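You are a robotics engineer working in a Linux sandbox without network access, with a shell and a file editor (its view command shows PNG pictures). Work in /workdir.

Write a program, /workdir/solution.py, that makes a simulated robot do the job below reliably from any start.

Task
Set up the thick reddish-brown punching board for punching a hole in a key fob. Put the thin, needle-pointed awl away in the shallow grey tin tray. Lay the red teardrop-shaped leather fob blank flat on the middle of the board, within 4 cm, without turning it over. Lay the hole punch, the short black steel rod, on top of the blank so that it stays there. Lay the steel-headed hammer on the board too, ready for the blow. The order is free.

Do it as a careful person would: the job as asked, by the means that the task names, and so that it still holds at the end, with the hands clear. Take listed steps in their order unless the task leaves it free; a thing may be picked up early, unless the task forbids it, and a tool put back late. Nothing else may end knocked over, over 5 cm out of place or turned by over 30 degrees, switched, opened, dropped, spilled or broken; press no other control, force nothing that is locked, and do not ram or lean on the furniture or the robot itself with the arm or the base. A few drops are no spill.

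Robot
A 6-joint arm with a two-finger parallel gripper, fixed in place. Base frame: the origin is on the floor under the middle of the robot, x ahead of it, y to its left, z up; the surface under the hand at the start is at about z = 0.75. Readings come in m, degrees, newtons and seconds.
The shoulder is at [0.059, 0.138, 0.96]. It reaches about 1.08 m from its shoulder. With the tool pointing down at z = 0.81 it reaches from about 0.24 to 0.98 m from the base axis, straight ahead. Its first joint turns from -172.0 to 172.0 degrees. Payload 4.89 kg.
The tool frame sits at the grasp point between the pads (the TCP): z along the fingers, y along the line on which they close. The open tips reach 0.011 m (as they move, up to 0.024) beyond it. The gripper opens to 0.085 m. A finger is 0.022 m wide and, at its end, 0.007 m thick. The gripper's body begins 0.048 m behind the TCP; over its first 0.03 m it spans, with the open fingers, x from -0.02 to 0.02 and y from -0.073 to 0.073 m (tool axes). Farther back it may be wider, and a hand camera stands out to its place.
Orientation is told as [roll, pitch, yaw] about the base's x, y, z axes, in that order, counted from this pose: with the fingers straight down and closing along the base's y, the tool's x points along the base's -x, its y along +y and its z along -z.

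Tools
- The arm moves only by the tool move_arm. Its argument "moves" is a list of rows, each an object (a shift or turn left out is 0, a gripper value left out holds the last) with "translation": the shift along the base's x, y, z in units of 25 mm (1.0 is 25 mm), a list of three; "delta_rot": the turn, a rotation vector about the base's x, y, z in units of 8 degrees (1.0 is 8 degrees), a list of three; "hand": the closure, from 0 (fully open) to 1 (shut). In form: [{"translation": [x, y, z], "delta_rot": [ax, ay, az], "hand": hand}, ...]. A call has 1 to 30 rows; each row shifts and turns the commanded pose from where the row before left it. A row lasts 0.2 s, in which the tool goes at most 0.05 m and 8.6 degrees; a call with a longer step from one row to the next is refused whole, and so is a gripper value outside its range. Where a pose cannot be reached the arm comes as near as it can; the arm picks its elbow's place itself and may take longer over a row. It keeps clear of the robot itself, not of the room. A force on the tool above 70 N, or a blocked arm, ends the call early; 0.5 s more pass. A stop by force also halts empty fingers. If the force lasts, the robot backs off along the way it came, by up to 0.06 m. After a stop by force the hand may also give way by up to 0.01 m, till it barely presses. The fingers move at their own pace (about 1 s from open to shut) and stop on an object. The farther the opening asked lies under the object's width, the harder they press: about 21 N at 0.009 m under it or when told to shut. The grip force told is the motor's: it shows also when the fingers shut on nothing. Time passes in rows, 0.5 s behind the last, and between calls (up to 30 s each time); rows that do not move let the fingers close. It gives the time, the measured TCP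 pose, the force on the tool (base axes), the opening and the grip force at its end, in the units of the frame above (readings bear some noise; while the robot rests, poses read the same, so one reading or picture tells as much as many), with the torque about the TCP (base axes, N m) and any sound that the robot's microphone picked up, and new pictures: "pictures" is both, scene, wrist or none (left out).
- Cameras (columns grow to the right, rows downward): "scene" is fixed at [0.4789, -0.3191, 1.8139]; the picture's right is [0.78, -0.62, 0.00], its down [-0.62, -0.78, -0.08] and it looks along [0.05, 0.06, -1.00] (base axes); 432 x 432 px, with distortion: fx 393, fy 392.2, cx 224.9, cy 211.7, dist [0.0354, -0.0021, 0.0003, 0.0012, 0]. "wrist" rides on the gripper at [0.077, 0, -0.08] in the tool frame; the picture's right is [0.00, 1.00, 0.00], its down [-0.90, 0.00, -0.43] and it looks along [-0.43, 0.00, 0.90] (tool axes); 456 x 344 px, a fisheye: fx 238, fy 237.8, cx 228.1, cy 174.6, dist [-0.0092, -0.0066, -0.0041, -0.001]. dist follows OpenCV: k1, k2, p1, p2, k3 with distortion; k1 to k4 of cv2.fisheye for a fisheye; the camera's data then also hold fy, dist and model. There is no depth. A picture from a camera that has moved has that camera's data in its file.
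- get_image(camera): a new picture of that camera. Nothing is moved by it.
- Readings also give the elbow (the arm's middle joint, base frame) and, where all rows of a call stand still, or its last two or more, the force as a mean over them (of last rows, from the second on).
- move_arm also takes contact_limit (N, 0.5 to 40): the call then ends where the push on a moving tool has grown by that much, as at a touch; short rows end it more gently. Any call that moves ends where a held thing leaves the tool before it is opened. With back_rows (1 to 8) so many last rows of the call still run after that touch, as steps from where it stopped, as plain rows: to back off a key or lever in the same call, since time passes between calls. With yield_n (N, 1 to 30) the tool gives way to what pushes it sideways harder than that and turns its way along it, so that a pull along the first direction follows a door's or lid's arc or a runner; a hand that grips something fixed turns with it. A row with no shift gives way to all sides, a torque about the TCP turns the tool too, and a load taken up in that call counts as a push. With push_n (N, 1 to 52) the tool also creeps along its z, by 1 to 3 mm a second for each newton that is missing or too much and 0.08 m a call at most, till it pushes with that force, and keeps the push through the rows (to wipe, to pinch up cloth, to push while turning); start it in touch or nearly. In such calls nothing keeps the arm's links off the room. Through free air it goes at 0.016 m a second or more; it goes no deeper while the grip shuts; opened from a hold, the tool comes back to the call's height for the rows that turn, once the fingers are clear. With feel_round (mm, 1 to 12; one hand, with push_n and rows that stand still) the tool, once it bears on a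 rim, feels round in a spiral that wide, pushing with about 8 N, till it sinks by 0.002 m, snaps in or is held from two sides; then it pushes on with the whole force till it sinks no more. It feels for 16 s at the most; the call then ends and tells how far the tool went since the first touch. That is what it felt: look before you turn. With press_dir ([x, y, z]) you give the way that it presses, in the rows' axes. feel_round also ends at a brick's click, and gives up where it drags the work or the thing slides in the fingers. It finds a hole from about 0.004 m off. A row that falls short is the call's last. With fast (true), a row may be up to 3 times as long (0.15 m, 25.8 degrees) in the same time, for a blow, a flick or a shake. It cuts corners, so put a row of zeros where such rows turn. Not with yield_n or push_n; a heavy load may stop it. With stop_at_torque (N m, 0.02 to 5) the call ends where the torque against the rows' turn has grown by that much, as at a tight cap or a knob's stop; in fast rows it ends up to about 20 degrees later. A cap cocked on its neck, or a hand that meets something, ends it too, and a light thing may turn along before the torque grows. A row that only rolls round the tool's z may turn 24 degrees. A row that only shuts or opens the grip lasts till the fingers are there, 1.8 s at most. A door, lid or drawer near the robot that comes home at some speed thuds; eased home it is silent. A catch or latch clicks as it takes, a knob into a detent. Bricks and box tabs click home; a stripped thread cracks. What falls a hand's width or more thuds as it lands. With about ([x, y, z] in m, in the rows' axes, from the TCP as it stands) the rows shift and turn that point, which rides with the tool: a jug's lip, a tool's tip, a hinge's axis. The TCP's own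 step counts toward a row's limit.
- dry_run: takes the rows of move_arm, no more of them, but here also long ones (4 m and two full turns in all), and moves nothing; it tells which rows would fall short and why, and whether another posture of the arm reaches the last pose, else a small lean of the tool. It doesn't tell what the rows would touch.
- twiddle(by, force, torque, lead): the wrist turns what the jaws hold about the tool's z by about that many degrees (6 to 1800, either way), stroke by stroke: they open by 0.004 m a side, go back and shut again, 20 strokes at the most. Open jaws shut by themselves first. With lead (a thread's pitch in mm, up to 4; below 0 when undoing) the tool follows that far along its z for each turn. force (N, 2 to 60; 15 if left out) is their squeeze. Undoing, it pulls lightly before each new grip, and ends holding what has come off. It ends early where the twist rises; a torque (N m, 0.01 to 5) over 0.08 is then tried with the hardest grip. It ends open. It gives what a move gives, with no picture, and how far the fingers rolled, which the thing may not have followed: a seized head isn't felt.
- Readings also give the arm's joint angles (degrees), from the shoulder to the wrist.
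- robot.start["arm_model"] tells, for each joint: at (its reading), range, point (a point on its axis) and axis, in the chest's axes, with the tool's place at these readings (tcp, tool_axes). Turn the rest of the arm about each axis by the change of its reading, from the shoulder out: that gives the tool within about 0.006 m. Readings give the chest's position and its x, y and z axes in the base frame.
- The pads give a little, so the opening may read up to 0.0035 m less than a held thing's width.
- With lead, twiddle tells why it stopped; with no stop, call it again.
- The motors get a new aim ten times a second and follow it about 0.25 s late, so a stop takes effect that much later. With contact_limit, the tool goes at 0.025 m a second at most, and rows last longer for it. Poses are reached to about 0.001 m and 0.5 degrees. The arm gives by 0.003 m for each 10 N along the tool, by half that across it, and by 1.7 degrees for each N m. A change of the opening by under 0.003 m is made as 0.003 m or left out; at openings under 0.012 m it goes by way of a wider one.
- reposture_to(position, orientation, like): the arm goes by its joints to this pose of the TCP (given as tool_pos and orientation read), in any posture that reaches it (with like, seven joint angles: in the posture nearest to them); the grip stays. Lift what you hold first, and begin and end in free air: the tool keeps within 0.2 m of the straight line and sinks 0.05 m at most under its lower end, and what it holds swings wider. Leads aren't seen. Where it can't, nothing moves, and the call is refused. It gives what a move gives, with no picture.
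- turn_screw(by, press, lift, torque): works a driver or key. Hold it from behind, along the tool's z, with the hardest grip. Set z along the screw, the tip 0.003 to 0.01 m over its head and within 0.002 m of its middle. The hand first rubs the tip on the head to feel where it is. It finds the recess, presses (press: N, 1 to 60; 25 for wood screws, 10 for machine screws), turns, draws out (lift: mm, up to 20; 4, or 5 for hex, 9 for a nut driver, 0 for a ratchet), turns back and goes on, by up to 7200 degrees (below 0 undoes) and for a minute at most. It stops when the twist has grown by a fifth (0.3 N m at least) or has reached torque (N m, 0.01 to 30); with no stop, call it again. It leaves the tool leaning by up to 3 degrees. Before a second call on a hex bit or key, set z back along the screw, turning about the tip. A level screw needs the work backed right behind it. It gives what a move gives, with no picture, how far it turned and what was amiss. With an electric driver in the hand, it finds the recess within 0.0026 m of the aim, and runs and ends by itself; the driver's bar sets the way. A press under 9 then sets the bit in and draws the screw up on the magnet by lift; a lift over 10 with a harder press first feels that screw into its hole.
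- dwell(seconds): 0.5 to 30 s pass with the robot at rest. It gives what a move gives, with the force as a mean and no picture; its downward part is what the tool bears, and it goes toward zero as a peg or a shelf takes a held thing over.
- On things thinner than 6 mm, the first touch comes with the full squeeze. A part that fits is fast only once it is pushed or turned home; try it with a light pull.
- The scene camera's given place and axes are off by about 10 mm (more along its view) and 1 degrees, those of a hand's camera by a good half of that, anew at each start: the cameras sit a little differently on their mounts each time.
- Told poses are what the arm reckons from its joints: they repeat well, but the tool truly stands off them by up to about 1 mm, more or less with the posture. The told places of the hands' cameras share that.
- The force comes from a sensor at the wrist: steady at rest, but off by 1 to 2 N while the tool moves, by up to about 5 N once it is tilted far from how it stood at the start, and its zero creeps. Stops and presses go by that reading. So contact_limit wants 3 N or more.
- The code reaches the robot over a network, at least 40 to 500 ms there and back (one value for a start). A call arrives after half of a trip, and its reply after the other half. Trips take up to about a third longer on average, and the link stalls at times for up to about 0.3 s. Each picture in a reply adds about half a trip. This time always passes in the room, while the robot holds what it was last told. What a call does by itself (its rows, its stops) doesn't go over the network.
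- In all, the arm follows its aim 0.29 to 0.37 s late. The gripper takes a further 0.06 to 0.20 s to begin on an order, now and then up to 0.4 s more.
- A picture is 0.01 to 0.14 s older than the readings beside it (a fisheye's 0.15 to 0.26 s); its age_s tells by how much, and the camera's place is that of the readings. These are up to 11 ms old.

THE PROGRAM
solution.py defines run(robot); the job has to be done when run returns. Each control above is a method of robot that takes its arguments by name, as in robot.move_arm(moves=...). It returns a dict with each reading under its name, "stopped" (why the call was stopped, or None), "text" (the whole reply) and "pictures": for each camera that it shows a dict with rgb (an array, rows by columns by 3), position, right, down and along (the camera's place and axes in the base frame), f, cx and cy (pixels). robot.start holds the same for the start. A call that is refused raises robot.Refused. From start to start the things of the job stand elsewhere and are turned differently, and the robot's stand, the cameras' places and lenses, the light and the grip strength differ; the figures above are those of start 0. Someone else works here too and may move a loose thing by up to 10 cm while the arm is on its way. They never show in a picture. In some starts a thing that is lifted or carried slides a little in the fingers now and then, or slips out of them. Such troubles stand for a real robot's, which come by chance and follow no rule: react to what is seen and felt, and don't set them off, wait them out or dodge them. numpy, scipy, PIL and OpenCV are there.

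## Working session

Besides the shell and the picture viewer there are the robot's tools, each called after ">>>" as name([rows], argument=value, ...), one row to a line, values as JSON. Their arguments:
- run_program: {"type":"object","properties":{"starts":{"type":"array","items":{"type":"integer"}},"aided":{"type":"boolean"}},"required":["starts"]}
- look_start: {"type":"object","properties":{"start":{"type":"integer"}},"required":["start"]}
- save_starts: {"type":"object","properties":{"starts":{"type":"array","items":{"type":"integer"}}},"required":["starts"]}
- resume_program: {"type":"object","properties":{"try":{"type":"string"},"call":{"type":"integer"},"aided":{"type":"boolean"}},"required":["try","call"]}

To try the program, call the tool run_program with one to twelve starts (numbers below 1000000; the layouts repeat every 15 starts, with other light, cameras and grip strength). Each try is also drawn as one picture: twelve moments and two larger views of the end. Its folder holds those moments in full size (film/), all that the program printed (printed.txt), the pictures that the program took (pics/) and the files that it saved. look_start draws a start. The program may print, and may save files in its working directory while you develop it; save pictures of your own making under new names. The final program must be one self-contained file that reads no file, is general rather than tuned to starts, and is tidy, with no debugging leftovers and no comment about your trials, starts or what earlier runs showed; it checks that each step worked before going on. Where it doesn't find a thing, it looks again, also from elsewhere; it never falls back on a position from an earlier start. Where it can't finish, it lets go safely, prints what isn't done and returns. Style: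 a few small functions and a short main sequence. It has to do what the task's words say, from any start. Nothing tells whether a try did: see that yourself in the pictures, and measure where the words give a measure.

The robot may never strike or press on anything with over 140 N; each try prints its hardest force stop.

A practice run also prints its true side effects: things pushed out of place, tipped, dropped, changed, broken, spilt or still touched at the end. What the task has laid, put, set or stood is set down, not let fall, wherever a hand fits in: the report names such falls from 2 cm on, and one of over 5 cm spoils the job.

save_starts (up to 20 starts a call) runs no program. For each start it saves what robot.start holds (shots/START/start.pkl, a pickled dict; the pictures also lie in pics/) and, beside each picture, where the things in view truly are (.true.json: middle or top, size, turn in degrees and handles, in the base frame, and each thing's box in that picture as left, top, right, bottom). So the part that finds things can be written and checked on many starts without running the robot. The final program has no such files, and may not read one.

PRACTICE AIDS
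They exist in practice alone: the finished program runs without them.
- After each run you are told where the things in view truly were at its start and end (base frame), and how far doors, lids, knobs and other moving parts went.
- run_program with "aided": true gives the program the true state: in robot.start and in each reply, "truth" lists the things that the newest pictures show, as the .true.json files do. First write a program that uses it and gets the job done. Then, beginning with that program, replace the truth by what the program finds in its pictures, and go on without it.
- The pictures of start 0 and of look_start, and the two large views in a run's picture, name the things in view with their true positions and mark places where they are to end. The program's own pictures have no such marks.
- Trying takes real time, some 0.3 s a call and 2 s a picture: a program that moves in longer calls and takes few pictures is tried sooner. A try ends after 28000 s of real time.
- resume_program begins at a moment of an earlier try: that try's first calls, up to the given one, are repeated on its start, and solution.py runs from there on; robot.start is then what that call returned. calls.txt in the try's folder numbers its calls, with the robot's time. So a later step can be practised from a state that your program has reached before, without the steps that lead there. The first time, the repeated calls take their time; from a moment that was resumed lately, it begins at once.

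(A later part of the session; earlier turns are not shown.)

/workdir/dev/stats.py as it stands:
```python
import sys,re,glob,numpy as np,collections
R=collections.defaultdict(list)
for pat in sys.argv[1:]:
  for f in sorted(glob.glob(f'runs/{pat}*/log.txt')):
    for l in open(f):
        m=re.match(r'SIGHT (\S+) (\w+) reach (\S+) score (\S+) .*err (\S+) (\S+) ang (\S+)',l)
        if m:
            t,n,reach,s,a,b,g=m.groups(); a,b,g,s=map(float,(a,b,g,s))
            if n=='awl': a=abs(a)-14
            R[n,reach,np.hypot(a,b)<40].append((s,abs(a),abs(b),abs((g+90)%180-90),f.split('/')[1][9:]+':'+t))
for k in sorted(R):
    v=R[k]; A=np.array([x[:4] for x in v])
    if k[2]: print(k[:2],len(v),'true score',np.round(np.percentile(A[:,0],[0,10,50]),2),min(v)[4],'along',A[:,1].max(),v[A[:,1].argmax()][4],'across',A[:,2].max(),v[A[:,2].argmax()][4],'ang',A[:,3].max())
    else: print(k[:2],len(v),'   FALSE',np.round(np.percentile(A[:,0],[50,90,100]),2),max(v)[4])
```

>>> run_program(starts=[16,19,21,23,25,27,29,41], aided=true)

```text
start 16: the program ran to its end; ended at 329 s after 158 calls; force stops 0; side effects: none; picture: runs/013_start16/film.png
truly, at the start (base frame, m): scratch awl middle [0.91, -0.118, 0.778], turned -83.0 degrees; tin tray top [0.56, -0.43, 0.75], turned -90.0 degrees; key fob blank middle [0.424, -0.263, 0.752], turned -97.0 degrees; punching board middle [0.874, -0.139, 0.767], turned -90.0 degrees; hole punch middle [0.503, -0.102, 0.756], turned -90.0 degrees; cobbler hammer middle [0.403, -0.547, 0.765], turned -90.0 degrees; tin tray middle [0.56, -0.43, 0.757], turned -90.0 degrees
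truly, at the end (base frame, m): scratch awl middle [0.551, -0.437, 0.754], turned -55.0 degrees; tin tray top [0.56, -0.43, 0.75], turned -90.0 degrees; key fob blank middle [0.883, -0.14, 0.778], turned -93.0 degrees; punching board middle [0.874, -0.139, 0.767], turned -90.0 degrees; hole punch middle [0.881, -0.152, 0.785], turned 175.0 degrees; cobbler hammer middle [0.832, -0.141, 0.791], turned -88.0 degrees; wax lump middle [0.775, -0.251, 0.78], turned -90.0 degrees; strap end middle [0.677, 0.193, 0.801], turned to -2.1 degrees (shut -70.0, open 70.0); steel plate middle [0.808, -0.19, 0.754], turned -90.0 degrees; zip slider middle [0.716, 0.209, 0.833], slid to 0.0 (shut 0.0, open 0.119); pouch mouth middle [0.777, 0.157, 0.807], turned to -0.0 degrees (shut 0.0, open 26.0); leather pouch middle [0.771, 0.162, 0.791], turned -7.0 degrees; tin tray middle [0.56, -0.43, 0.757], turned -90.0 degrees; wrist strap middle [0.672, 0.193, 0.737]; pouch mouth middle [0.879, 0.113, 0.803], turned to -0.0 degrees (shut 0.0, open 26.0); wrist strap middle [0.852, 0.163, 0.814]
truly, parts that move: strap end turns from -70 (shut) to 70 (open) degrees: -1.5 at the start, -2.1 to 0 on the way, -2.1 at the end; pouch mouth turns from 0 (shut) to 26 (open) degrees: -0 at the start, -0 to -0 on the way, -0 at the end; pouch mouth turns from 0 (shut) to 26 (open) degrees: -0 at the start, -0 to -0 on the way, -0 at the end; pouch mouth turns from 0 (shut) to 26 (open) degrees: -0 at the start, -0 to -0 on the way, -0 at the end; strap end turns from -70 (shut) to 70 (open) degrees: -1.5 at the start, -1.7 to -1.5 on the way, -1.7 at the end; strap end turns from -70 (shut) to 70 (open) degrees: -0.9 at the start, -0.9 to -0.7 on the way, -0.7 at the end; zip slider slides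 from 0 (shut) to 109 (open) mm: -0 at the start, -0 to -0 on the way, -0 at the end; zip slider slides from 0 (shut) to 122 (open) mm: 0 at the start, 0 to 0 on the way, 0 at the end
Done: all four things are in their places.
survey bring:awl@89 bring:blank@166

start 19: the program ran to its end; ended at 358 s after 171 calls; force stops 0; side effects: none; picture: runs/013_start19/film.png
truly, at the start (base frame, m): scratch awl middle [0.91, -0.119, 0.778], turned -83.0 degrees; tin tray top [0.56, -0.43, 0.75], turned -90.0 degrees; key fob blank middle [0.428, -0.246, 0.752], turned -89.0 degrees; punching board middle [0.874, -0.139, 0.767], turned -90.0 degrees; hole punch middle [0.503, -0.102, 0.756], turned -90.0 degrees; cobbler hammer middle [0.403, -0.547, 0.765], turned -90.0 degrees; zip slider middle [0.716, 0.209, 0.833], slid to 0.0 (shut 0.0, open 0.119); strap end middle [0.677, 0.193, 0.801], turned to -2.0 degrees (shut -70.0, open 70.0); wrist strap middle [0.672, 0.193, 0.737]; pouch mouth middle [0.777, 0.157, 0.807], turned to -0.0 degrees (shut 0.0, open 26.0); wrist strap middle [0.68, 0.345, 0.757]; pouch mouth middle [0.802, 0.319, 0.844], turned to -0.0 degrees (shut 0.0, open 26.0); strap end middle [0.717, 0.414, 0.823], turned to -0.4 degrees (shut -70.0, open 70.0); leather pouch middle [0.771, 0.162, 0.791], turned -7.0 degrees; leather pouch middle [0.796, 0.317, 0.825], turned -1.0 degrees; zip slider middle [0.75, 0.455, 0.856], slid to -0.0 (shut 0.0, open 0.148)
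truly, at the end (base frame, m): scratch awl middle [0.55, -0.438, 0.754], turned -55.0 degrees; tin tray top [0.558, -0.424, 0.75], turned -89.0 degrees; key fob blank middle [0.884, -0.143, 0.778], turned -90.0 degrees; punching board middle [0.874, -0.139, 0.767], turned -90.0 degrees; hole punch middle [0.886, -0.155, 0.785], turned 179.0 degrees; cobbler hammer middle [0.832, -0.142, 0.791], turned -88.0 degrees; wax lump middle [0.775, -0.251, 0.78], turned -90.0 degrees; strap end middle [0.677, 0.193, 0.801], turned to -2.3 degrees (shut -70.0, open 70.0); steel plate middle [0.808, -0.19, 0.754], turned -90.0 degrees; zip slider middle [0.716, 0.209, 0.833], slid to 0.0 (shut 0.0, open 0.119); pouch mouth middle [0.777, 0.157, 0.807], turned to -0.0 degrees (shut 0.0, open 26.0); leather pouch middle [0.771, 0.162, 0.791], turned -7.0 degrees; tin tray middle [0.558, -0.424, 0.757], turned -89.0 degrees; wrist strap middle [0.673, 0.193, 0.737]; pouch mouth middle [0.879, 0.113, 0.803], turned to 0.0 degrees (shut 0.0, open 26.0); wrist strap middle [0.852, 0.163, 0.814]
truly, parts that move: zip slider slides from 0 (shut) to 119 (open) mm: 0 at the start, 0 to 0 on the way, 0 at the end; strap end turns from -70 (shut) to 70 (open) degrees: -2 at the start, -2 to -2 on the way, -2 at the end; pouch mouth turns from 0 (shut) to 26 (open) degrees: -0 at the start, -0 to -0 on the way, -0 at the end; pouch mouth turns from 0 (shut) to 26 (open) degrees: -0 at the start, -0 to -0 on the way, -0 at the end; strap end turns from -70 (shut) to 70 (open) degrees: -0.4 at the start, -0.4 to -0.4 on the way, -0.4 at the end; zip slider slides from 0 (shut) to 148 (open) mm: -0 at the start, -0 to -0 on the way, -0 at the end; strap end turns from -70 (shut) to 70 (open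) degrees: -1.5 at the start, -2.5 to 0 on the way, -2.3 at the end; pouch mouth turns from 0 (shut) to 26 (open) degrees: -0 at the start, -0 to -0 on the way, -0 at the end
Done: all four things are in their places.
survey take:awl@83 bring:awl@122 bring:blank@196

start 21: the program ran to its end; ended at 294 s after 125 calls; force stops 0; side effects: none; picture: runs/013_start21/film.png
truly, at the start (base frame, m): scratch awl middle [0.91, -0.218, 0.778], turned -83.0 degrees; tin tray top [0.56, -0.53, 0.75], turned -90.0 degrees; key fob blank middle [0.384, -0.337, 0.752], turned 79.0 degrees; punching board middle [0.874, -0.239, 0.767], turned -90.0 degrees; hole punch middle [0.503, -0.202, 0.756], turned -90.0 degrees; cobbler hammer middle [0.403, -0.647, 0.765], turned -90.0 degrees; zip slider middle [0.716, 0.109, 0.833], slid to 0.0 (shut 0.0, open 0.119); strap end middle [0.677, 0.093, 0.801], turned to -2.0 degrees (shut -70.0, open 70.0); pouch mouth middle [0.777, 0.057, 0.807], turned to -0.0 degrees (shut 0.0, open 26.0); wrist strap middle [0.672, 0.093, 0.737]; strap end middle [0.684, 0.245, 0.82], turned to -2.5 degrees (shut -70.0, open 70.0); leather pouch middle [0.771, 0.062, 0.791], turned -7.0 degrees; zip slider middle [0.725, 0.272, 0.842], slid to 0.0 (shut 0.0, open 0.139); pouch mouth middle [0.801, 0.219, 0.844], turned to -0.0 degrees (shut 0.0, open 26.0); leather pouch middle [0.796, 0.217, 0.825], turned -1.0 degrees; wrist strap middle [0.852, 0.063, 0.814]
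truly, at the end (base frame, m): scratch awl middle [0.551, -0.535, 0.754], turned -57.0 degrees; tin tray top [0.56, -0.53, 0.75], turned -90.0 degrees; key fob blank middle [0.882, -0.242, 0.777], turned 89.0 degrees; punching board middle [0.874, -0.239, 0.767], turned -90.0 degrees; hole punch middle [0.88, -0.232, 0.785], turned -3.0 degrees; cobbler hammer middle [0.831, -0.239, 0.791], turned -90.0 degrees; strap end middle [0.677, 0.093, 0.801], turned to -2.1 degrees (shut -70.0, open 70.0); zip slider middle [0.716, 0.109, 0.833], slid to 0.0 (shut 0.0, open 0.119); pouch mouth middle [0.777, 0.057, 0.807], turned to -0.0 degrees (shut 0.0, open 26.0); leather pouch middle [0.771, 0.062, 0.791], turned -7.0 degrees; wrist strap middle [0.672, 0.093, 0.737]; wrist strap middle [0.852, 0.063, 0.814]; pouch mouth middle [0.879, 0.013, 0.803], turned to -0.0 degrees (shut 0.0, open 26.0); wax lump middle [0.775, -0.351, 0.78], turned -90.0 degrees; steel plate middle [0.808, -0.29, 0.754], turned -90.0 degrees; strap end middle [0.684, 0.245, 0.82], turned to -2.6 degrees (shut -70.0, open 70.0)
truly, parts that move: zip slider slides from 0 (shut) to 119 (open) mm: 0 at the start, 0 to 0 on the way, 0 at the end; strap end turns from -70 (shut) to 70 (open) degrees: -2 at the start, -2.1 to -2 on the way, -2.1 at the end; pouch mouth turns from 0 (shut) to 26 (open) degrees: -0 at the start, -0 to -0 on the way, -0 at the end; strap end turns from -70 (shut) to 70 (open) degrees: -2.5 at the start, -2.6 to -2.5 on the way, -2.6 at the end; zip slider slides from 0 (shut) to 139 (open) mm: 0 at the start, 0 to 0 on the way, 0 at the end; pouch mouth turns from 0 (shut) to 26 (open) degrees: -0 at the start, -0 to -0 on the way, -0 at the end; strap end turns from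 -70 (shut) to 70 (open) degrees: -1.5 at the start, -2.1 to 0 on the way, -2.1 at the end; pouch mouth turns from 0 (shut) to 26 (open) degrees: -0 at the start, -0 to -0 on the way, -0 at the end
Done: all four things are in their places.
survey

start 23: the program ran to its end; ended at 319 s after 157 calls; force stops 0; side effects: none; picture: runs/013_start23/film.png
truly, at the start (base frame, m): scratch awl middle [0.96, -0.168, 0.778], turned -83.0 degrees; tin tray top [0.499, -0.374, 0.75], turned 94.0 degrees; key fob blank middle [0.586, -0.235, 0.752], turned -22.0 degrees; punching board middle [0.924, -0.189, 0.767], turned -90.0 degrees; hole punch middle [0.553, -0.152, 0.756], turned -90.0 degrees; cobbler hammer middle [0.453, -0.597, 0.765], turned -90.0 degrees; strap end middle [0.727, 0.143, 0.801], turned to -2.0 degrees (shut -70.0, open 70.0); pouch mouth middle [0.827, 0.107, 0.807], turned to -0.0 degrees (shut 0.0, open 26.0); wrist strap middle [0.722, 0.143, 0.737]; leather pouch middle [0.821, 0.112, 0.791], turned -7.0 degrees; wrist strap middle [0.902, 0.113, 0.814]; strap end middle [0.734, 0.295, 0.82], turned to -2.5 degrees (shut -70.0, open 70.0); pouch mouth middle [0.929, 0.063, 0.803], turned to -0.0 degrees (shut 0.0, open 26.0); pouch mouth middle [0.851, 0.269, 0.844], turned to -0.0 degrees (shut 0.0, open 26.0); leather pouch middle [0.846, 0.267, 0.825], turned -1.0 degrees; zip slider middle [0.775, 0.322, 0.842], slid to 0.0 (shut 0.0, open 0.139)
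truly, at the end (base frame, m): scratch awl middle [0.487, -0.383, 0.754], turned -53.0 degrees; tin tray top [0.502, -0.378, 0.75], turned 94.0 degrees; key fob blank middle [0.932, -0.19, 0.777], turned -92.0 degrees; punching board middle [0.924, -0.189, 0.767], turned -90.0 degrees; hole punch middle [0.93, -0.197, 0.785], turned 177.0 degrees; cobbler hammer middle [0.88, -0.186, 0.791], turned -90.0 degrees; strap end middle [0.727, 0.143, 0.801], turned to -2.1 degrees (shut -70.0, open 70.0); zip slider middle [0.766, 0.159, 0.833], slid to 0.0 (shut 0.0, open 0.119); tin tray middle [0.502, -0.378, 0.757], turned 94.0 degrees; pouch mouth middle [0.827, 0.107, 0.807], turned to -0.0 degrees (shut 0.0, open 26.0); wrist strap middle [0.722, 0.143, 0.737]; wax lump middle [0.825, -0.301, 0.78], turned -90.0 degrees; leather pouch middle [0.821, 0.112, 0.791], turned -7.0 degrees; steel plate middle [0.858, -0.24, 0.754], turned -90.0 degrees
truly, parts that move: strap end turns from -70 (shut) to 70 (open) degrees: -2 at the start, -2 to -2 on the way, -2 at the end; pouch mouth turns from 0 (shut) to 26 (open) degrees: -0 at the start, -0 to -0 on the way, -0 at the end; strap end turns from -70 (shut) to 70 (open) degrees: -2.5 at the start, -2.5 to -2.5 on the way, -2.5 at the end; pouch mouth turns from 0 (shut) to 26 (open) degrees: -0 at the start, -0 to -0 on the way, -0 at the end; pouch mouth turns from 0 (shut) to 26 (open) degrees: -0 at the start, -0 to -0 on the way, -0 at the end; zip slider slides from 0 (shut) to 139 (open) mm: 0 at the start, 0 to 0 on the way, 0 at the end; strap end turns from -70 (shut) to 70 (open) degrees: -1.5 at the start, -2.1 to 0 on the way, -2.1 at the end; pouch mouth turns from 0 (shut) to 26 (open) degrees: -0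 at the start, -0 to -0 on the way, -0 at the end
Done: all four things are in their places.
survey take:awl@76 bring:awl@117

start 25: the program ran to its end; ended at 269 s after 125 calls; force stops 0; side effects: none; picture: runs/013_start25/film.png
truly, at the start (base frame, m): scratch awl middle [0.91, -0.168, 0.778], turned -83.0 degrees; tin tray top [0.56, -0.48, 0.75], turned -90.0 degrees; key fob blank middle [0.392, -0.175, 0.752], turned -175.0 degrees; punching board middle [0.874, -0.189, 0.767], turned -90.0 degrees; hole punch middle [0.503, -0.152, 0.756], turned -90.0 degrees; cobbler hammer middle [0.403, -0.597, 0.765], turned -90.0 degrees; tin tray middle [0.56, -0.48, 0.757], turned -90.0 degrees
truly, at the end (base frame, m): scratch awl middle [0.549, -0.49, 0.754], turned -55.0 degrees; tin tray top [0.56, -0.48, 0.75], turned -90.0 degrees; key fob blank middle [0.882, -0.19, 0.777], turned 89.0 degrees; punching board middle [0.874, -0.189, 0.767], turned -90.0 degrees; hole punch middle [0.883, -0.182, 0.785], turned -5.0 degrees; cobbler hammer middle [0.832, -0.19, 0.791], turned -90.0 degrees; strap end middle [0.677, 0.143, 0.801], turned to -2.1 degrees (shut -70.0, open 70.0); zip slider middle [0.716, 0.159, 0.833], slid to 0.0 (shut 0.0, open 0.119); pouch mouth middle [0.777, 0.107, 0.807], turned to -0.0 degrees (shut 0.0, open 26.0); wax lump middle [0.775, -0.301, 0.78], turned -90.0 degrees; leather pouch middle [0.771, 0.112, 0.791], turned -7.0 degrees; wrist strap middle [0.672, 0.143, 0.737]; steel plate middle [0.808, -0.24, 0.754], turned -90.0 degrees; wrist strap middle [0.852, 0.113, 0.814]; pouch mouth middle [0.879, 0.063, 0.803], turned to -0.0 degrees (shut 0.0, open 26.0); strapless pouch middle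 [0.878, 0.064, 0.786], turned 31.0 degrees
truly, parts that move: strap end turns from -70 (shut) to 70 (open) degrees: -1.5 at the start, -2.1 to 0 on the way, -2.1 at the end; pouch mouth turns from 0 (shut) to 26 (open) degrees: -0 at the start, -0 to -0 on the way, -0 at the end; pouch mouth turns from 0 (shut) to 26 (open) degrees: -0 at the start, -0 to -0 on the way, -0 at the end; zip slider slides from 0 (shut) to 122 (open) mm: 0 at the start, 0 to 0 on the way, 0 at the end; pouch mouth turns from 0 (shut) to 26 (open) degrees: -0 at the start, -0 to -0 on the way, -0 at the end; strap end turns from -70 (shut) to 70 (open) degrees: -1.5 at the start, -1.6 to -1.5 on the way, -1.6 at the end; strap end turns from -70 (shut) to 70 (open) degrees: -0.9 at the start, -1 to -0.9 on the way, -1 at the end; zip slider slides from 0 (shut) to 109 (open) mm: -0 at the start, -0 to -0 on the way, -0 at the end
Done: all four things are in their places.
survey

start 27: the program ran to its end; ended at 292 s after 125 calls; force stops 0; side effects: none; picture: runs/013_start27/film.png
truly, at the start (base frame, m): scratch awl middle [0.91, -0.118, 0.778], turned -83.0 degrees; tin tray top [0.56, -0.43, 0.75], turned -90.0 degrees; key fob blank middle [0.394, -0.179, 0.752], turned 123.0 degrees; punching board middle [0.874, -0.139, 0.767], turned -90.0 degrees; hole punch middle [0.503, -0.102, 0.756], turned -90.0 degrees; cobbler hammer middle [0.421, -0.659, 0.765], turned -107.0 degrees; wax lump middle [0.775, -0.251, 0.78], turned -90.0 degrees; steel plate middle [0.808, -0.19, 0.754], turned -90.0 degrees; pouch mouth middle [0.777, 0.157, 0.807], turned to -0.0 degrees (shut 0.0, open 26.0); strap end middle [0.677, 0.193, 0.801], turned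 to -2.0 degrees (shut -70.0, open 70.0); zip slider middle [0.716, 0.209, 0.833], slid to 0.0 (shut 0.0, open 0.119); leather pouch middle [0.771, 0.162, 0.791], turned -7.0 degrees; pouch mouth middle [0.879, 0.113, 0.803], turned to -0.0 degrees (shut 0.0, open 26.0); wrist strap middle [0.852, 0.163, 0.814]; strapless pouch middle [0.878, 0.114, 0.786], turned 31.0 degrees; wrist strap middle [0.672, 0.193, 0.737]
truly, at the end (base frame, m): scratch awl middle [0.548, -0.442, 0.754], turned -53.0 degrees; tin tray top [0.56, -0.43, 0.75], turned -90.0 degrees; key fob blank middle [0.881, -0.14, 0.777], turned 87.0 degrees; punching board middle [0.874, -0.139, 0.767], turned -90.0 degrees; hole punch middle [0.88, -0.128, 0.785], turned -3.0 degrees; cobbler hammer middle [0.829, -0.139, 0.791], turned -88.0 degrees; wax lump middle [0.775, -0.251, 0.78], turned -90.0 degrees; strap end middle [0.677, 0.193, 0.801], turned to -2.2 degrees (shut -70.0, open 70.0); steel plate middle [0.808, -0.19, 0.754], turned -90.0 degrees; zip slider middle [0.716, 0.209, 0.833], slid to 0.0 (shut 0.0, open 0.119); pouch mouth middle [0.777, 0.157, 0.807], turned to -0.0 degrees (shut 0.0, open 26.0); leather pouch middle [0.771, 0.162, 0.791], turned -7.0 degrees; tin tray middle [0.56, -0.43, 0.757], turned -90.0 degrees; wrist strap middle [0.673, 0.193, 0.737]; pouch mouth middle [0.879, 0.113, 0.803], turned to -0.0 degrees (shut 0.0, open 26.0); wrist strap middle [0.852, 0.163, 0.814]
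truly, parts that move: pouch mouth turns from 0 (shut) to 26 (open) degrees: -0 at the start, -0 to -0 on the way, -0 at the end; strap end turns from -70 (shut) to 70 (open) degrees: -2 at the start, -2.5 to 0 on the way, -2.2 at the end; zip slider slides from 0 (shut) to 119 (open) mm: 0 at the start, 0 to 0 on the way, 0 at the end; pouch mouth turns from 0 (shut) to 26 (open) degrees: -0 at the start, -0 to -0 on the way, -0 at the end; pouch mouth turns from 0 (shut) to 26 (open) degrees: -0 at the start, -0 to -0 on the way, -0 at the end; zip slider slides from 0 (shut) to 122 (open) mm: 0 at the start, 0 to 0 on the way, 0 at the end; pouch mouth turns from 0 (shut) to 26 (open) degrees: -0 at the start, -0 to -0 on the way, -0 at the end; strap end turns from -70 (shut) to 70 (open) degrees: -1.5 at the start, -1.7 to -1.5 on the way, -1.7 at the end
Done: all four things are in their places.
survey

start 29: the program ran to its end; ended at 254 s after 125 calls; force stops 0; side effects: none; picture: runs/013_start29/film.png
truly, at the start (base frame, m): scratch awl middle [0.91, -0.169, 0.778], turned -83.0 degrees; tin tray top [0.56, -0.48, 0.75], turned -90.0 degrees; key fob blank middle [0.447, -0.302, 0.752], turned 29.0 degrees; punching board middle [0.874, -0.189, 0.767], turned -90.0 degrees; hole punch middle [0.503, -0.152, 0.756], turned -90.0 degrees; cobbler hammer middle [0.403, -0.597, 0.765], turned -90.0 degrees; tin tray middle [0.56, -0.48, 0.757], turned -90.0 degrees
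truly, at the end (base frame, m): scratch awl middle [0.547, -0.489, 0.754], turned -55.0 degrees; tin tray top [0.56, -0.48, 0.75], turned -90.0 degrees; key fob blank middle [0.883, -0.193, 0.777], turned -91.0 degrees; punching board middle [0.874, -0.189, 0.767], turned -90.0 degrees; hole punch middle [0.884, -0.205, 0.785], turned 175.0 degrees; cobbler hammer middle [0.832, -0.189, 0.791], turned -90.0 degrees; strap end middle [0.677, 0.143, 0.801], turned to -2.1 degrees (shut -70.0, open 70.0); zip slider middle [0.716, 0.159, 0.833], slid to 0.0 (shut 0.0, open 0.119); zip slider middle [0.794, 0.072, 0.818], slid to 0.0 (shut 0.0, open 0.122); pouch mouth middle [0.777, 0.107, 0.807], turned to -0.0 degrees (shut 0.0, open 26.0); wax lump middle [0.775, -0.301, 0.78], turned -90.0 degrees; leather pouch middle [0.771, 0.112, 0.791], turned -7.0 degrees; wrist strap middle [0.672, 0.143, 0.737]; steel plate middle [0.808, -0.24, 0.754], turned -90.0 degrees; wrist strap middle [0.852, 0.113, 0.814]; pouch mouth middle [0.879, 0.063, 0.803], turned to -0.0 degrees (shut 0.0, open 26.0)
truly, parts that move: strap end turns from -70 (shut) to 70 (open) degrees: -1.5 at the start, -1.6 to -1.5 on the way, -1.6 at the end; pouch mouth turns from 0 (shut) to 26 (open) degrees: -0 at the start, -0 to -0 on the way, -0 at the end; strap end turns from -70 (shut) to 70 (open) degrees: -0.9 at the start, -1 to -0.7 on the way, -0.7 at the end; strap end turns from -70 (shut) to 70 (open) degrees: -1.5 at the start, -2.1 to 0 on the way, -2.1 at the end; zip slider slides from 0 (shut) to 109 (open) mm: -0 at the start, -0 to -0 on the way, -0 at the end; pouch mouth turns from 0 (shut) to 26 (open) degrees: -0 at the start, -0 to -0 on the way, -0 at the end; pouch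 mouth turns from 0 (shut) to 26 (open) degrees: -0 at the start, -0 to -0 on the way, -0 at the end; zip slider slides from 0 (shut) to 122 (open) mm: 0 at the start, 0 to 0 on the way, 0 at the end
Done: all four things are in their places.
survey

start 41: the program ran to its end; ended at 288 s after 139 calls; force stops 0; side effects: none; picture: runs/013_start41/film.png
truly, at the start (base frame, m): scratch awl middle [0.91, -0.118, 0.778], turned -83.0 degrees; tin tray top [0.431, -0.218, 0.75], turned -180.0 degrees; key fob blank middle [0.579, -0.196, 0.752], turned 49.0 degrees; punching board middle [0.874, -0.139, 0.767], turned -90.0 degrees; hole punch middle [0.503, -0.102, 0.756], turned -90.0 degrees; cobbler hammer middle [0.418, -0.56, 0.765], turned 89.0 degrees; tin tray middle [0.431, -0.218, 0.757], turned -180.0 degrees; wax lump middle [0.775, -0.251, 0.78], turned -90.0 degrees; ring tab middle [0.794, -0.44, 0.753], turned 10.0 degrees; wrist strap tab middle [0.65, -0.593, 0.753], turned -90.0 degrees; leather blank middle [0.813, -0.474, 0.751], turned -90.0 degrees; strap end middle [0.65, -0.626, 0.752], turned to 0.0 degrees (shut -70.0, open 70.0); steel plate middle [0.808, -0.19, 0.754], turned -90.0 degrees
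truly, at the end (base frame, m): scratch awl middle [0.422, -0.205, 0.754], turned -143.0 degrees; tin tray top [0.431, -0.218, 0.75], turned -180.0 degrees; key fob blank middle [0.883, -0.139, 0.777], turned -93.0 degrees; punching board middle [0.874, -0.139, 0.767], turned -90.0 degrees; hole punch middle [0.885, -0.152, 0.785], turned 175.0 degrees; cobbler hammer middle [0.833, -0.144, 0.791], turned -87.0 degrees; tin tray middle [0.431, -0.218, 0.757], turned -180.0 degrees; wax lump middle [0.775, -0.251, 0.78], turned -90.0 degrees; steel plate middle [0.808, -0.19, 0.754], turned -90.0 degrees; strap end middle [0.677, 0.193, 0.801], turned to -2.2 degrees (shut -70.0, open 70.0); zip slider middle [0.716, 0.209, 0.833], slid to 0.0 (shut 0.0, open 0.119); pouch mouth middle [0.777, 0.157, 0.807], turned to -0.0 degrees (shut 0.0, open 26.0); leather pouch middle [0.771, 0.162, 0.791], turned -7.0 degrees; wrist strap middle [0.672, 0.193, 0.737]; pouch mouth middle [0.879, 0.113, 0.803], turned to -0.0 degrees (shut 0.0, open 26.0); wrist strap middle [0.852, 0.163, 0.814]
truly, parts that move: strap end turns from -70 (shut) to 70 (open) degrees: 0 at the start, -2.5 to 0 on the way, -2.2 at the end; strap end turns from -70 (shut) to 70 (open) degrees: -1.5 at the start, -1.7 to -1.5 on the way, -1.7 at the end; pouch mouth turns from 0 (shut) to 26 (open) degrees: -0 at the start, -0 to -0 on the way, -0 at the end; strap end turns from -70 (shut) to 70 (open) degrees: -0.9 at the start, -1 to -0.7 on the way, -0.7 at the end; zip slider slides from 0 (shut) to 109 (open) mm: -0 at the start, -0 to -0 on the way, -0 at the end; pouch mouth turns from 0 (shut) to 26 (open) degrees: -0 at the start, -0 to -0 on the way, -0 at the end; pouch mouth turns from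 0 (shut) to 26 (open) degrees: -0 at the start, -0 to -0 on the way, -0 at the end; zip slider slides from 0 (shut) to 122 (open) mm: 0 at the start, 0 to 0 on the way, 0 at the end
Done: all four things are in their places.
survey take:awl@77
```

```bash
cd /workdir && python dev/stats.py 013; for s in 19 23 41; do echo "== $s"; grep -n -B12 -A14 "<< take False" runs/013_start$s/log.txt | grep -v "pictures" | cut -c1-165 | grep -E "SIGHT|contact_limit|take|w 0.0 " | head -8; done
```

```text
('awl', '0.14') 44 true score [0.3  0.39 0.46] 23:90.2 along 4.0 23:93.8 across 4.7 23:90.2 ang 3.0
('awl', '0.2') 36    FALSE [0.23 0.31 0.36] 19:33.7
('awl', '0.2') 12 true score [0.18 0.24 0.42] 21:32.4 along 27.0 21:32.4 across 6.6 27:31.3 ang 5.0
('blank', '0.14') 60 true score [0.61 0.66 0.77] 25:189.6 along 3.0 16:180.4 across 1.9 19:281.4 ang 5.0
('blank', '0.2') 34    FALSE [0.17 0.26 0.28] 25:33.5
('blank', '0.2') 14 true score [0.18 0.46 0.74] 19:41.0 along 18.0 19:41.0 across 5.8 21:40.6 ang 3.0
('board', '0.04') 8 true score [0.48 0.51 0.55] 27:8.1 along 3.0 25:8.8 across 2.0 27:8.1 ang 2.0
('board', '0.12') 8 true score [0.48 0.49 0.53] 27:8.1 along 8.0 27:8.1 across 5.0 23:7.7 ang 2.0
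('board', '0.7') 8 true score [0.33 0.39 0.52] 27:2.4 along 18.0 29:2.5 across 32.0 21:2.4 ang 2.0
('hammer', '0.14') 32 true score [0.54 0.61 0.66] 41:230.2 along 7.0 23:261.1 across 2.8 27:226.4 ang 2.0
('hammer', '0.2') 32    FALSE [0.45 0.54 0.57] 19:27.1
('hammer', '0.2') 16 true score [0.38 0.58 0.74] 21:44.5 along 37.0 21:44.5 across 8.8 27:43.0 ang 3.0
('punch', '0.14') 32 true score [0.34 0.37 0.44] 25:261.2 along 17.0 23:311.1 across 2.6 25:192.2 ang 7.0
('punch', '0.2') 27    FALSE [0.22 0.26 0.28] 27:46.8
('punch', '0.2') 21 true score [0.33 0.35 0.4 ] 19:30.2 along 7.0 16:38.5 across 6.3 27:31.3 ang 4.0
('tray', '0.14') 30 true score [0.71 0.73 0.9 ] 23:299.0 along 5.0 23:50.3 across 6.0 25:100.2 ang 2.0
('tray', '0.2') 38    FALSE [0.39 0.45 0.49] 41:26.9
('tray', '0.2') 10 true score [0.81 0.82 0.9 ] 23:35.2 along 4.0 21:48.3 across 4.1 21:44.5 ang 2.0
== 19
46-SIGHT 65.3 awl reach 0.14 score 0.45 ([0.924, -0.118], 6.0, 0.776) err -14 0.5 ang -1 z 0.778
49-SIGHT 69.0 awl reach 0.14 score 0.52 ([0.924, -0.119], 8.0, 0.776) err -14 1.9 ang 1 z 0.778
50->> take awl
53-    76.4 23 {'contact_limit': 3} [0.9243, -0.1188, 0.7998] [-0.2, 0.0, 7.9] F [-0.2, 0.0, 1.7] w 0.0205 stopped in row 15: the force on the tool changed by as muc
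55-    83.2 1  [0.9241, -0.1188, 0.7995] [0.0, 0.0, 8.0] F [-1.8, 1.1, 2.6] w 0.0  
56:<< take False
62-SIGHT 93.2 tray reach 0.14 score 0.93 ([0.56, -0.43], 180.0, 0.75) err 0 0.0 ang -180 z 0.75
65-SIGHT 98.0 awl reach 0.14 score 0.41 ([0.902, -0.041], 14.0, 0.776) err -12 2.9 ang 2 z 0.778
== 23
46-SIGHT 63.1 awl reach 0.14 score 0.49 ([0.973, -0.163], 184.0, 0.776) err 13 3.8 ang 177 z 0.778
49-SIGHT 66.5 awl reach 0.14 score 0.48 ([0.977, -0.165], 4.0, 0.776) err -17 -1.5 ang -3 z 0.778
50->> take awl
53-    73.6 23 {'contact_limit': 3} [0.9771, -0.1659, 0.801] [-2.2, -5.5, 4.2] F [0.4, -0.3, 2.1] w 0.0195 stopped in row 14: the force on the tool changed by as muc
55-    75.8 1  [0.9761, -0.1648, 0.8004] [-2.8, -5.9, 4.7] F [-1.5, 0.2, 1.4] w 0.0  
56:<< take False
62-SIGHT 85.3 tray reach 0.14 score 0.73 ([0.498, -0.374], 2.0, 0.75) err 1 -0.0 ang 178 z 0.75
65-SIGHT 90.2 awl reach 0.14 score 0.30 ([0.966, -0.107], 8.0, 0.776) err -15 -4.7 ang -2 z 0.778
== 41
46-SIGHT 63.5 awl reach 0.14 score 0.44 ([0.926, -0.117], 10.0, 0.776) err -16 1.8 ang 3 z 0.778
49-SIGHT 67.0 awl reach 0.14 score 0.46 ([0.925, -0.117], 188.0, 0.776) err 15 -1.1 ang -179 z 0.778
50->> take awl
53-    74.3 23 {'contact_limit': 3} [0.9253, -0.117, 0.8008] [-0.2, -0.2, 8.2] F [0.6, 0.0, 1.0] w 0.02 stopped in row 15: the force on the tool changed by as much a
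55-    76.7 1  [0.925, -0.1167, 0.8004] [0.0, 0.2, 8.2] F [0.5, 1.5, 1.7] w 0.0  
56:<< take False
62-SIGHT 86.1 tray reach 0.14 score 0.82 ([0.432, -0.216], 272.0, 0.75) err 2 -1.1 ang 2 z 0.75
65-SIGHT 90.8 awl reach 0.14 score 0.39 ([0.895, -0.038], 16.0, 0.776) err -13 1.7 ang 3 z 0.778
```

```bash
cd /workdir && for s in 19 23; do echo "== $s"; grep -E "SIGHT.*(tray|awl) reach 0.14|<< (take|bring)|left the" runs/013_start$s/log.txt | cut -c1-150 | head -22; done
```

```text
== 19
SIGHT 51.0 tray reach 0.14 score 0.93 ([0.56, -0.43], 0.0, 0.75) err 0 0.0 ang 0 z 0.75
SIGHT 65.3 awl reach 0.14 score 0.45 ([0.924, -0.118], 6.0, 0.776) err -14 0.5 ang -1 z 0.778
SIGHT 69.0 awl reach 0.14 score 0.52 ([0.924, -0.119], 8.0, 0.776) err -14 1.9 ang 1 z 0.778
<< take False
SIGHT 93.2 tray reach 0.14 score 0.93 ([0.56, -0.43], 180.0, 0.75) err 0 0.0 ang -180 z 0.75
SIGHT 98.0 awl reach 0.14 score 0.41 ([0.902, -0.041], 14.0, 0.776) err -12 2.9 ang 2 z 0.778
SIGHT 101.7 awl reach 0.14 score 0.44 ([0.903, -0.04], 194.0, 0.776) err 13 -2.2 ang -178 z 0.778
<< take True
    121.5 13  [0.5606, -0.4298, 0.8212] [0.1, 0.2, 35.2] F [-0.2, 0.3, -0.3] w 0.0 stopped in row 13: the held thing left the tool; the commanded pose
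<< bring False
SIGHT 129.7 tray reach 0.14 score 0.93 ([0.56, -0.43], 180.0, 0.75) err 0 0.0 ang -180 z 0.75
SIGHT 132.3 awl reach 0.14 score 0.50 ([0.579, -0.39], 22.0, 0.75) err -13 0.8 ang 1 z 0.754
SIGHT 135.7 awl reach 0.14 score 0.68 ([0.579, -0.39], 22.0, 0.75) err -13 0.8 ang 1 z 0.754
<< take True
<< bring True
SIGHT 161.3 tray reach 0.14 score 0.92 ([0.558, -0.424], 2.0, 0.75) err 0 0.0 ang 1 z 0.75
SIGHT 163.8 awl reach 0.14 score 0.54 ([0.563, -0.43], 36.0, 0.75) err -15 1.5 ang 1 z 0.754
<< take True
    196.4 13  [0.884, -0.1291, 0.8186] [-0.2, -0.1, -90.2] F [-0.8, -0.1, 0.2] w 0.0323 stopped in row 13: the held thing left the tool; the commanded
<< bring False
<< take True
<< bring True
== 23
SIGHT 50.3 tray reach 0.14 score 0.74 ([0.494, -0.378], 182.0, 0.75) err -5 -3.8 ang -2 z 0.75
SIGHT 63.1 awl reach 0.14 score 0.49 ([0.973, -0.163], 184.0, 0.776) err 13 3.8 ang 177 z 0.778
SIGHT 66.5 awl reach 0.14 score 0.48 ([0.977, -0.165], 4.0, 0.776) err -17 -1.5 ang -3 z 0.778
<< take False
SIGHT 85.3 tray reach 0.14 score 0.73 ([0.498, -0.374], 2.0, 0.75) err 1 -0.0 ang 178 z 0.75
SIGHT 90.2 awl reach 0.14 score 0.30 ([0.966, -0.107], 8.0, 0.776) err -15 -4.7 ang -2 z 0.778
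SIGHT 93.8 awl reach 0.14 score 0.34 ([0.962, -0.11], 8.0, 0.776) err -10 -2.3 ang -2 z 0.778
<< take True
<< bring False
SIGHT 125.3 tray reach 0.14 score 0.72 ([0.498, -0.374], 2.0, 0.75) err 2 -1.1 ang 178 z 0.75
SIGHT 127.6 awl reach 0.14 score 0.48 ([0.502, -0.373], 36.0, 0.75) err -14 -0.8 ang -1 z 0.754
SIGHT 131.2 awl reach 0.14 score 0.78 ([0.502, -0.373], 36.0, 0.75) err -14 -0.8 ang -1 z 0.754
<< take True
<< bring True
SIGHT 155.6 tray reach 0.14 score 0.72 ([0.502, -0.378], 184.0, 0.75) err 0 0.0 ang 0 z 0.75
SIGHT 158.0 awl reach 0.14 score 0.54 ([0.498, -0.373], 36.0, 0.75) err -15 -1.5 ang -1 z 0.754
<< take True
<< bring True
<< take True
<< bring True
<< take True
<< bring True
```

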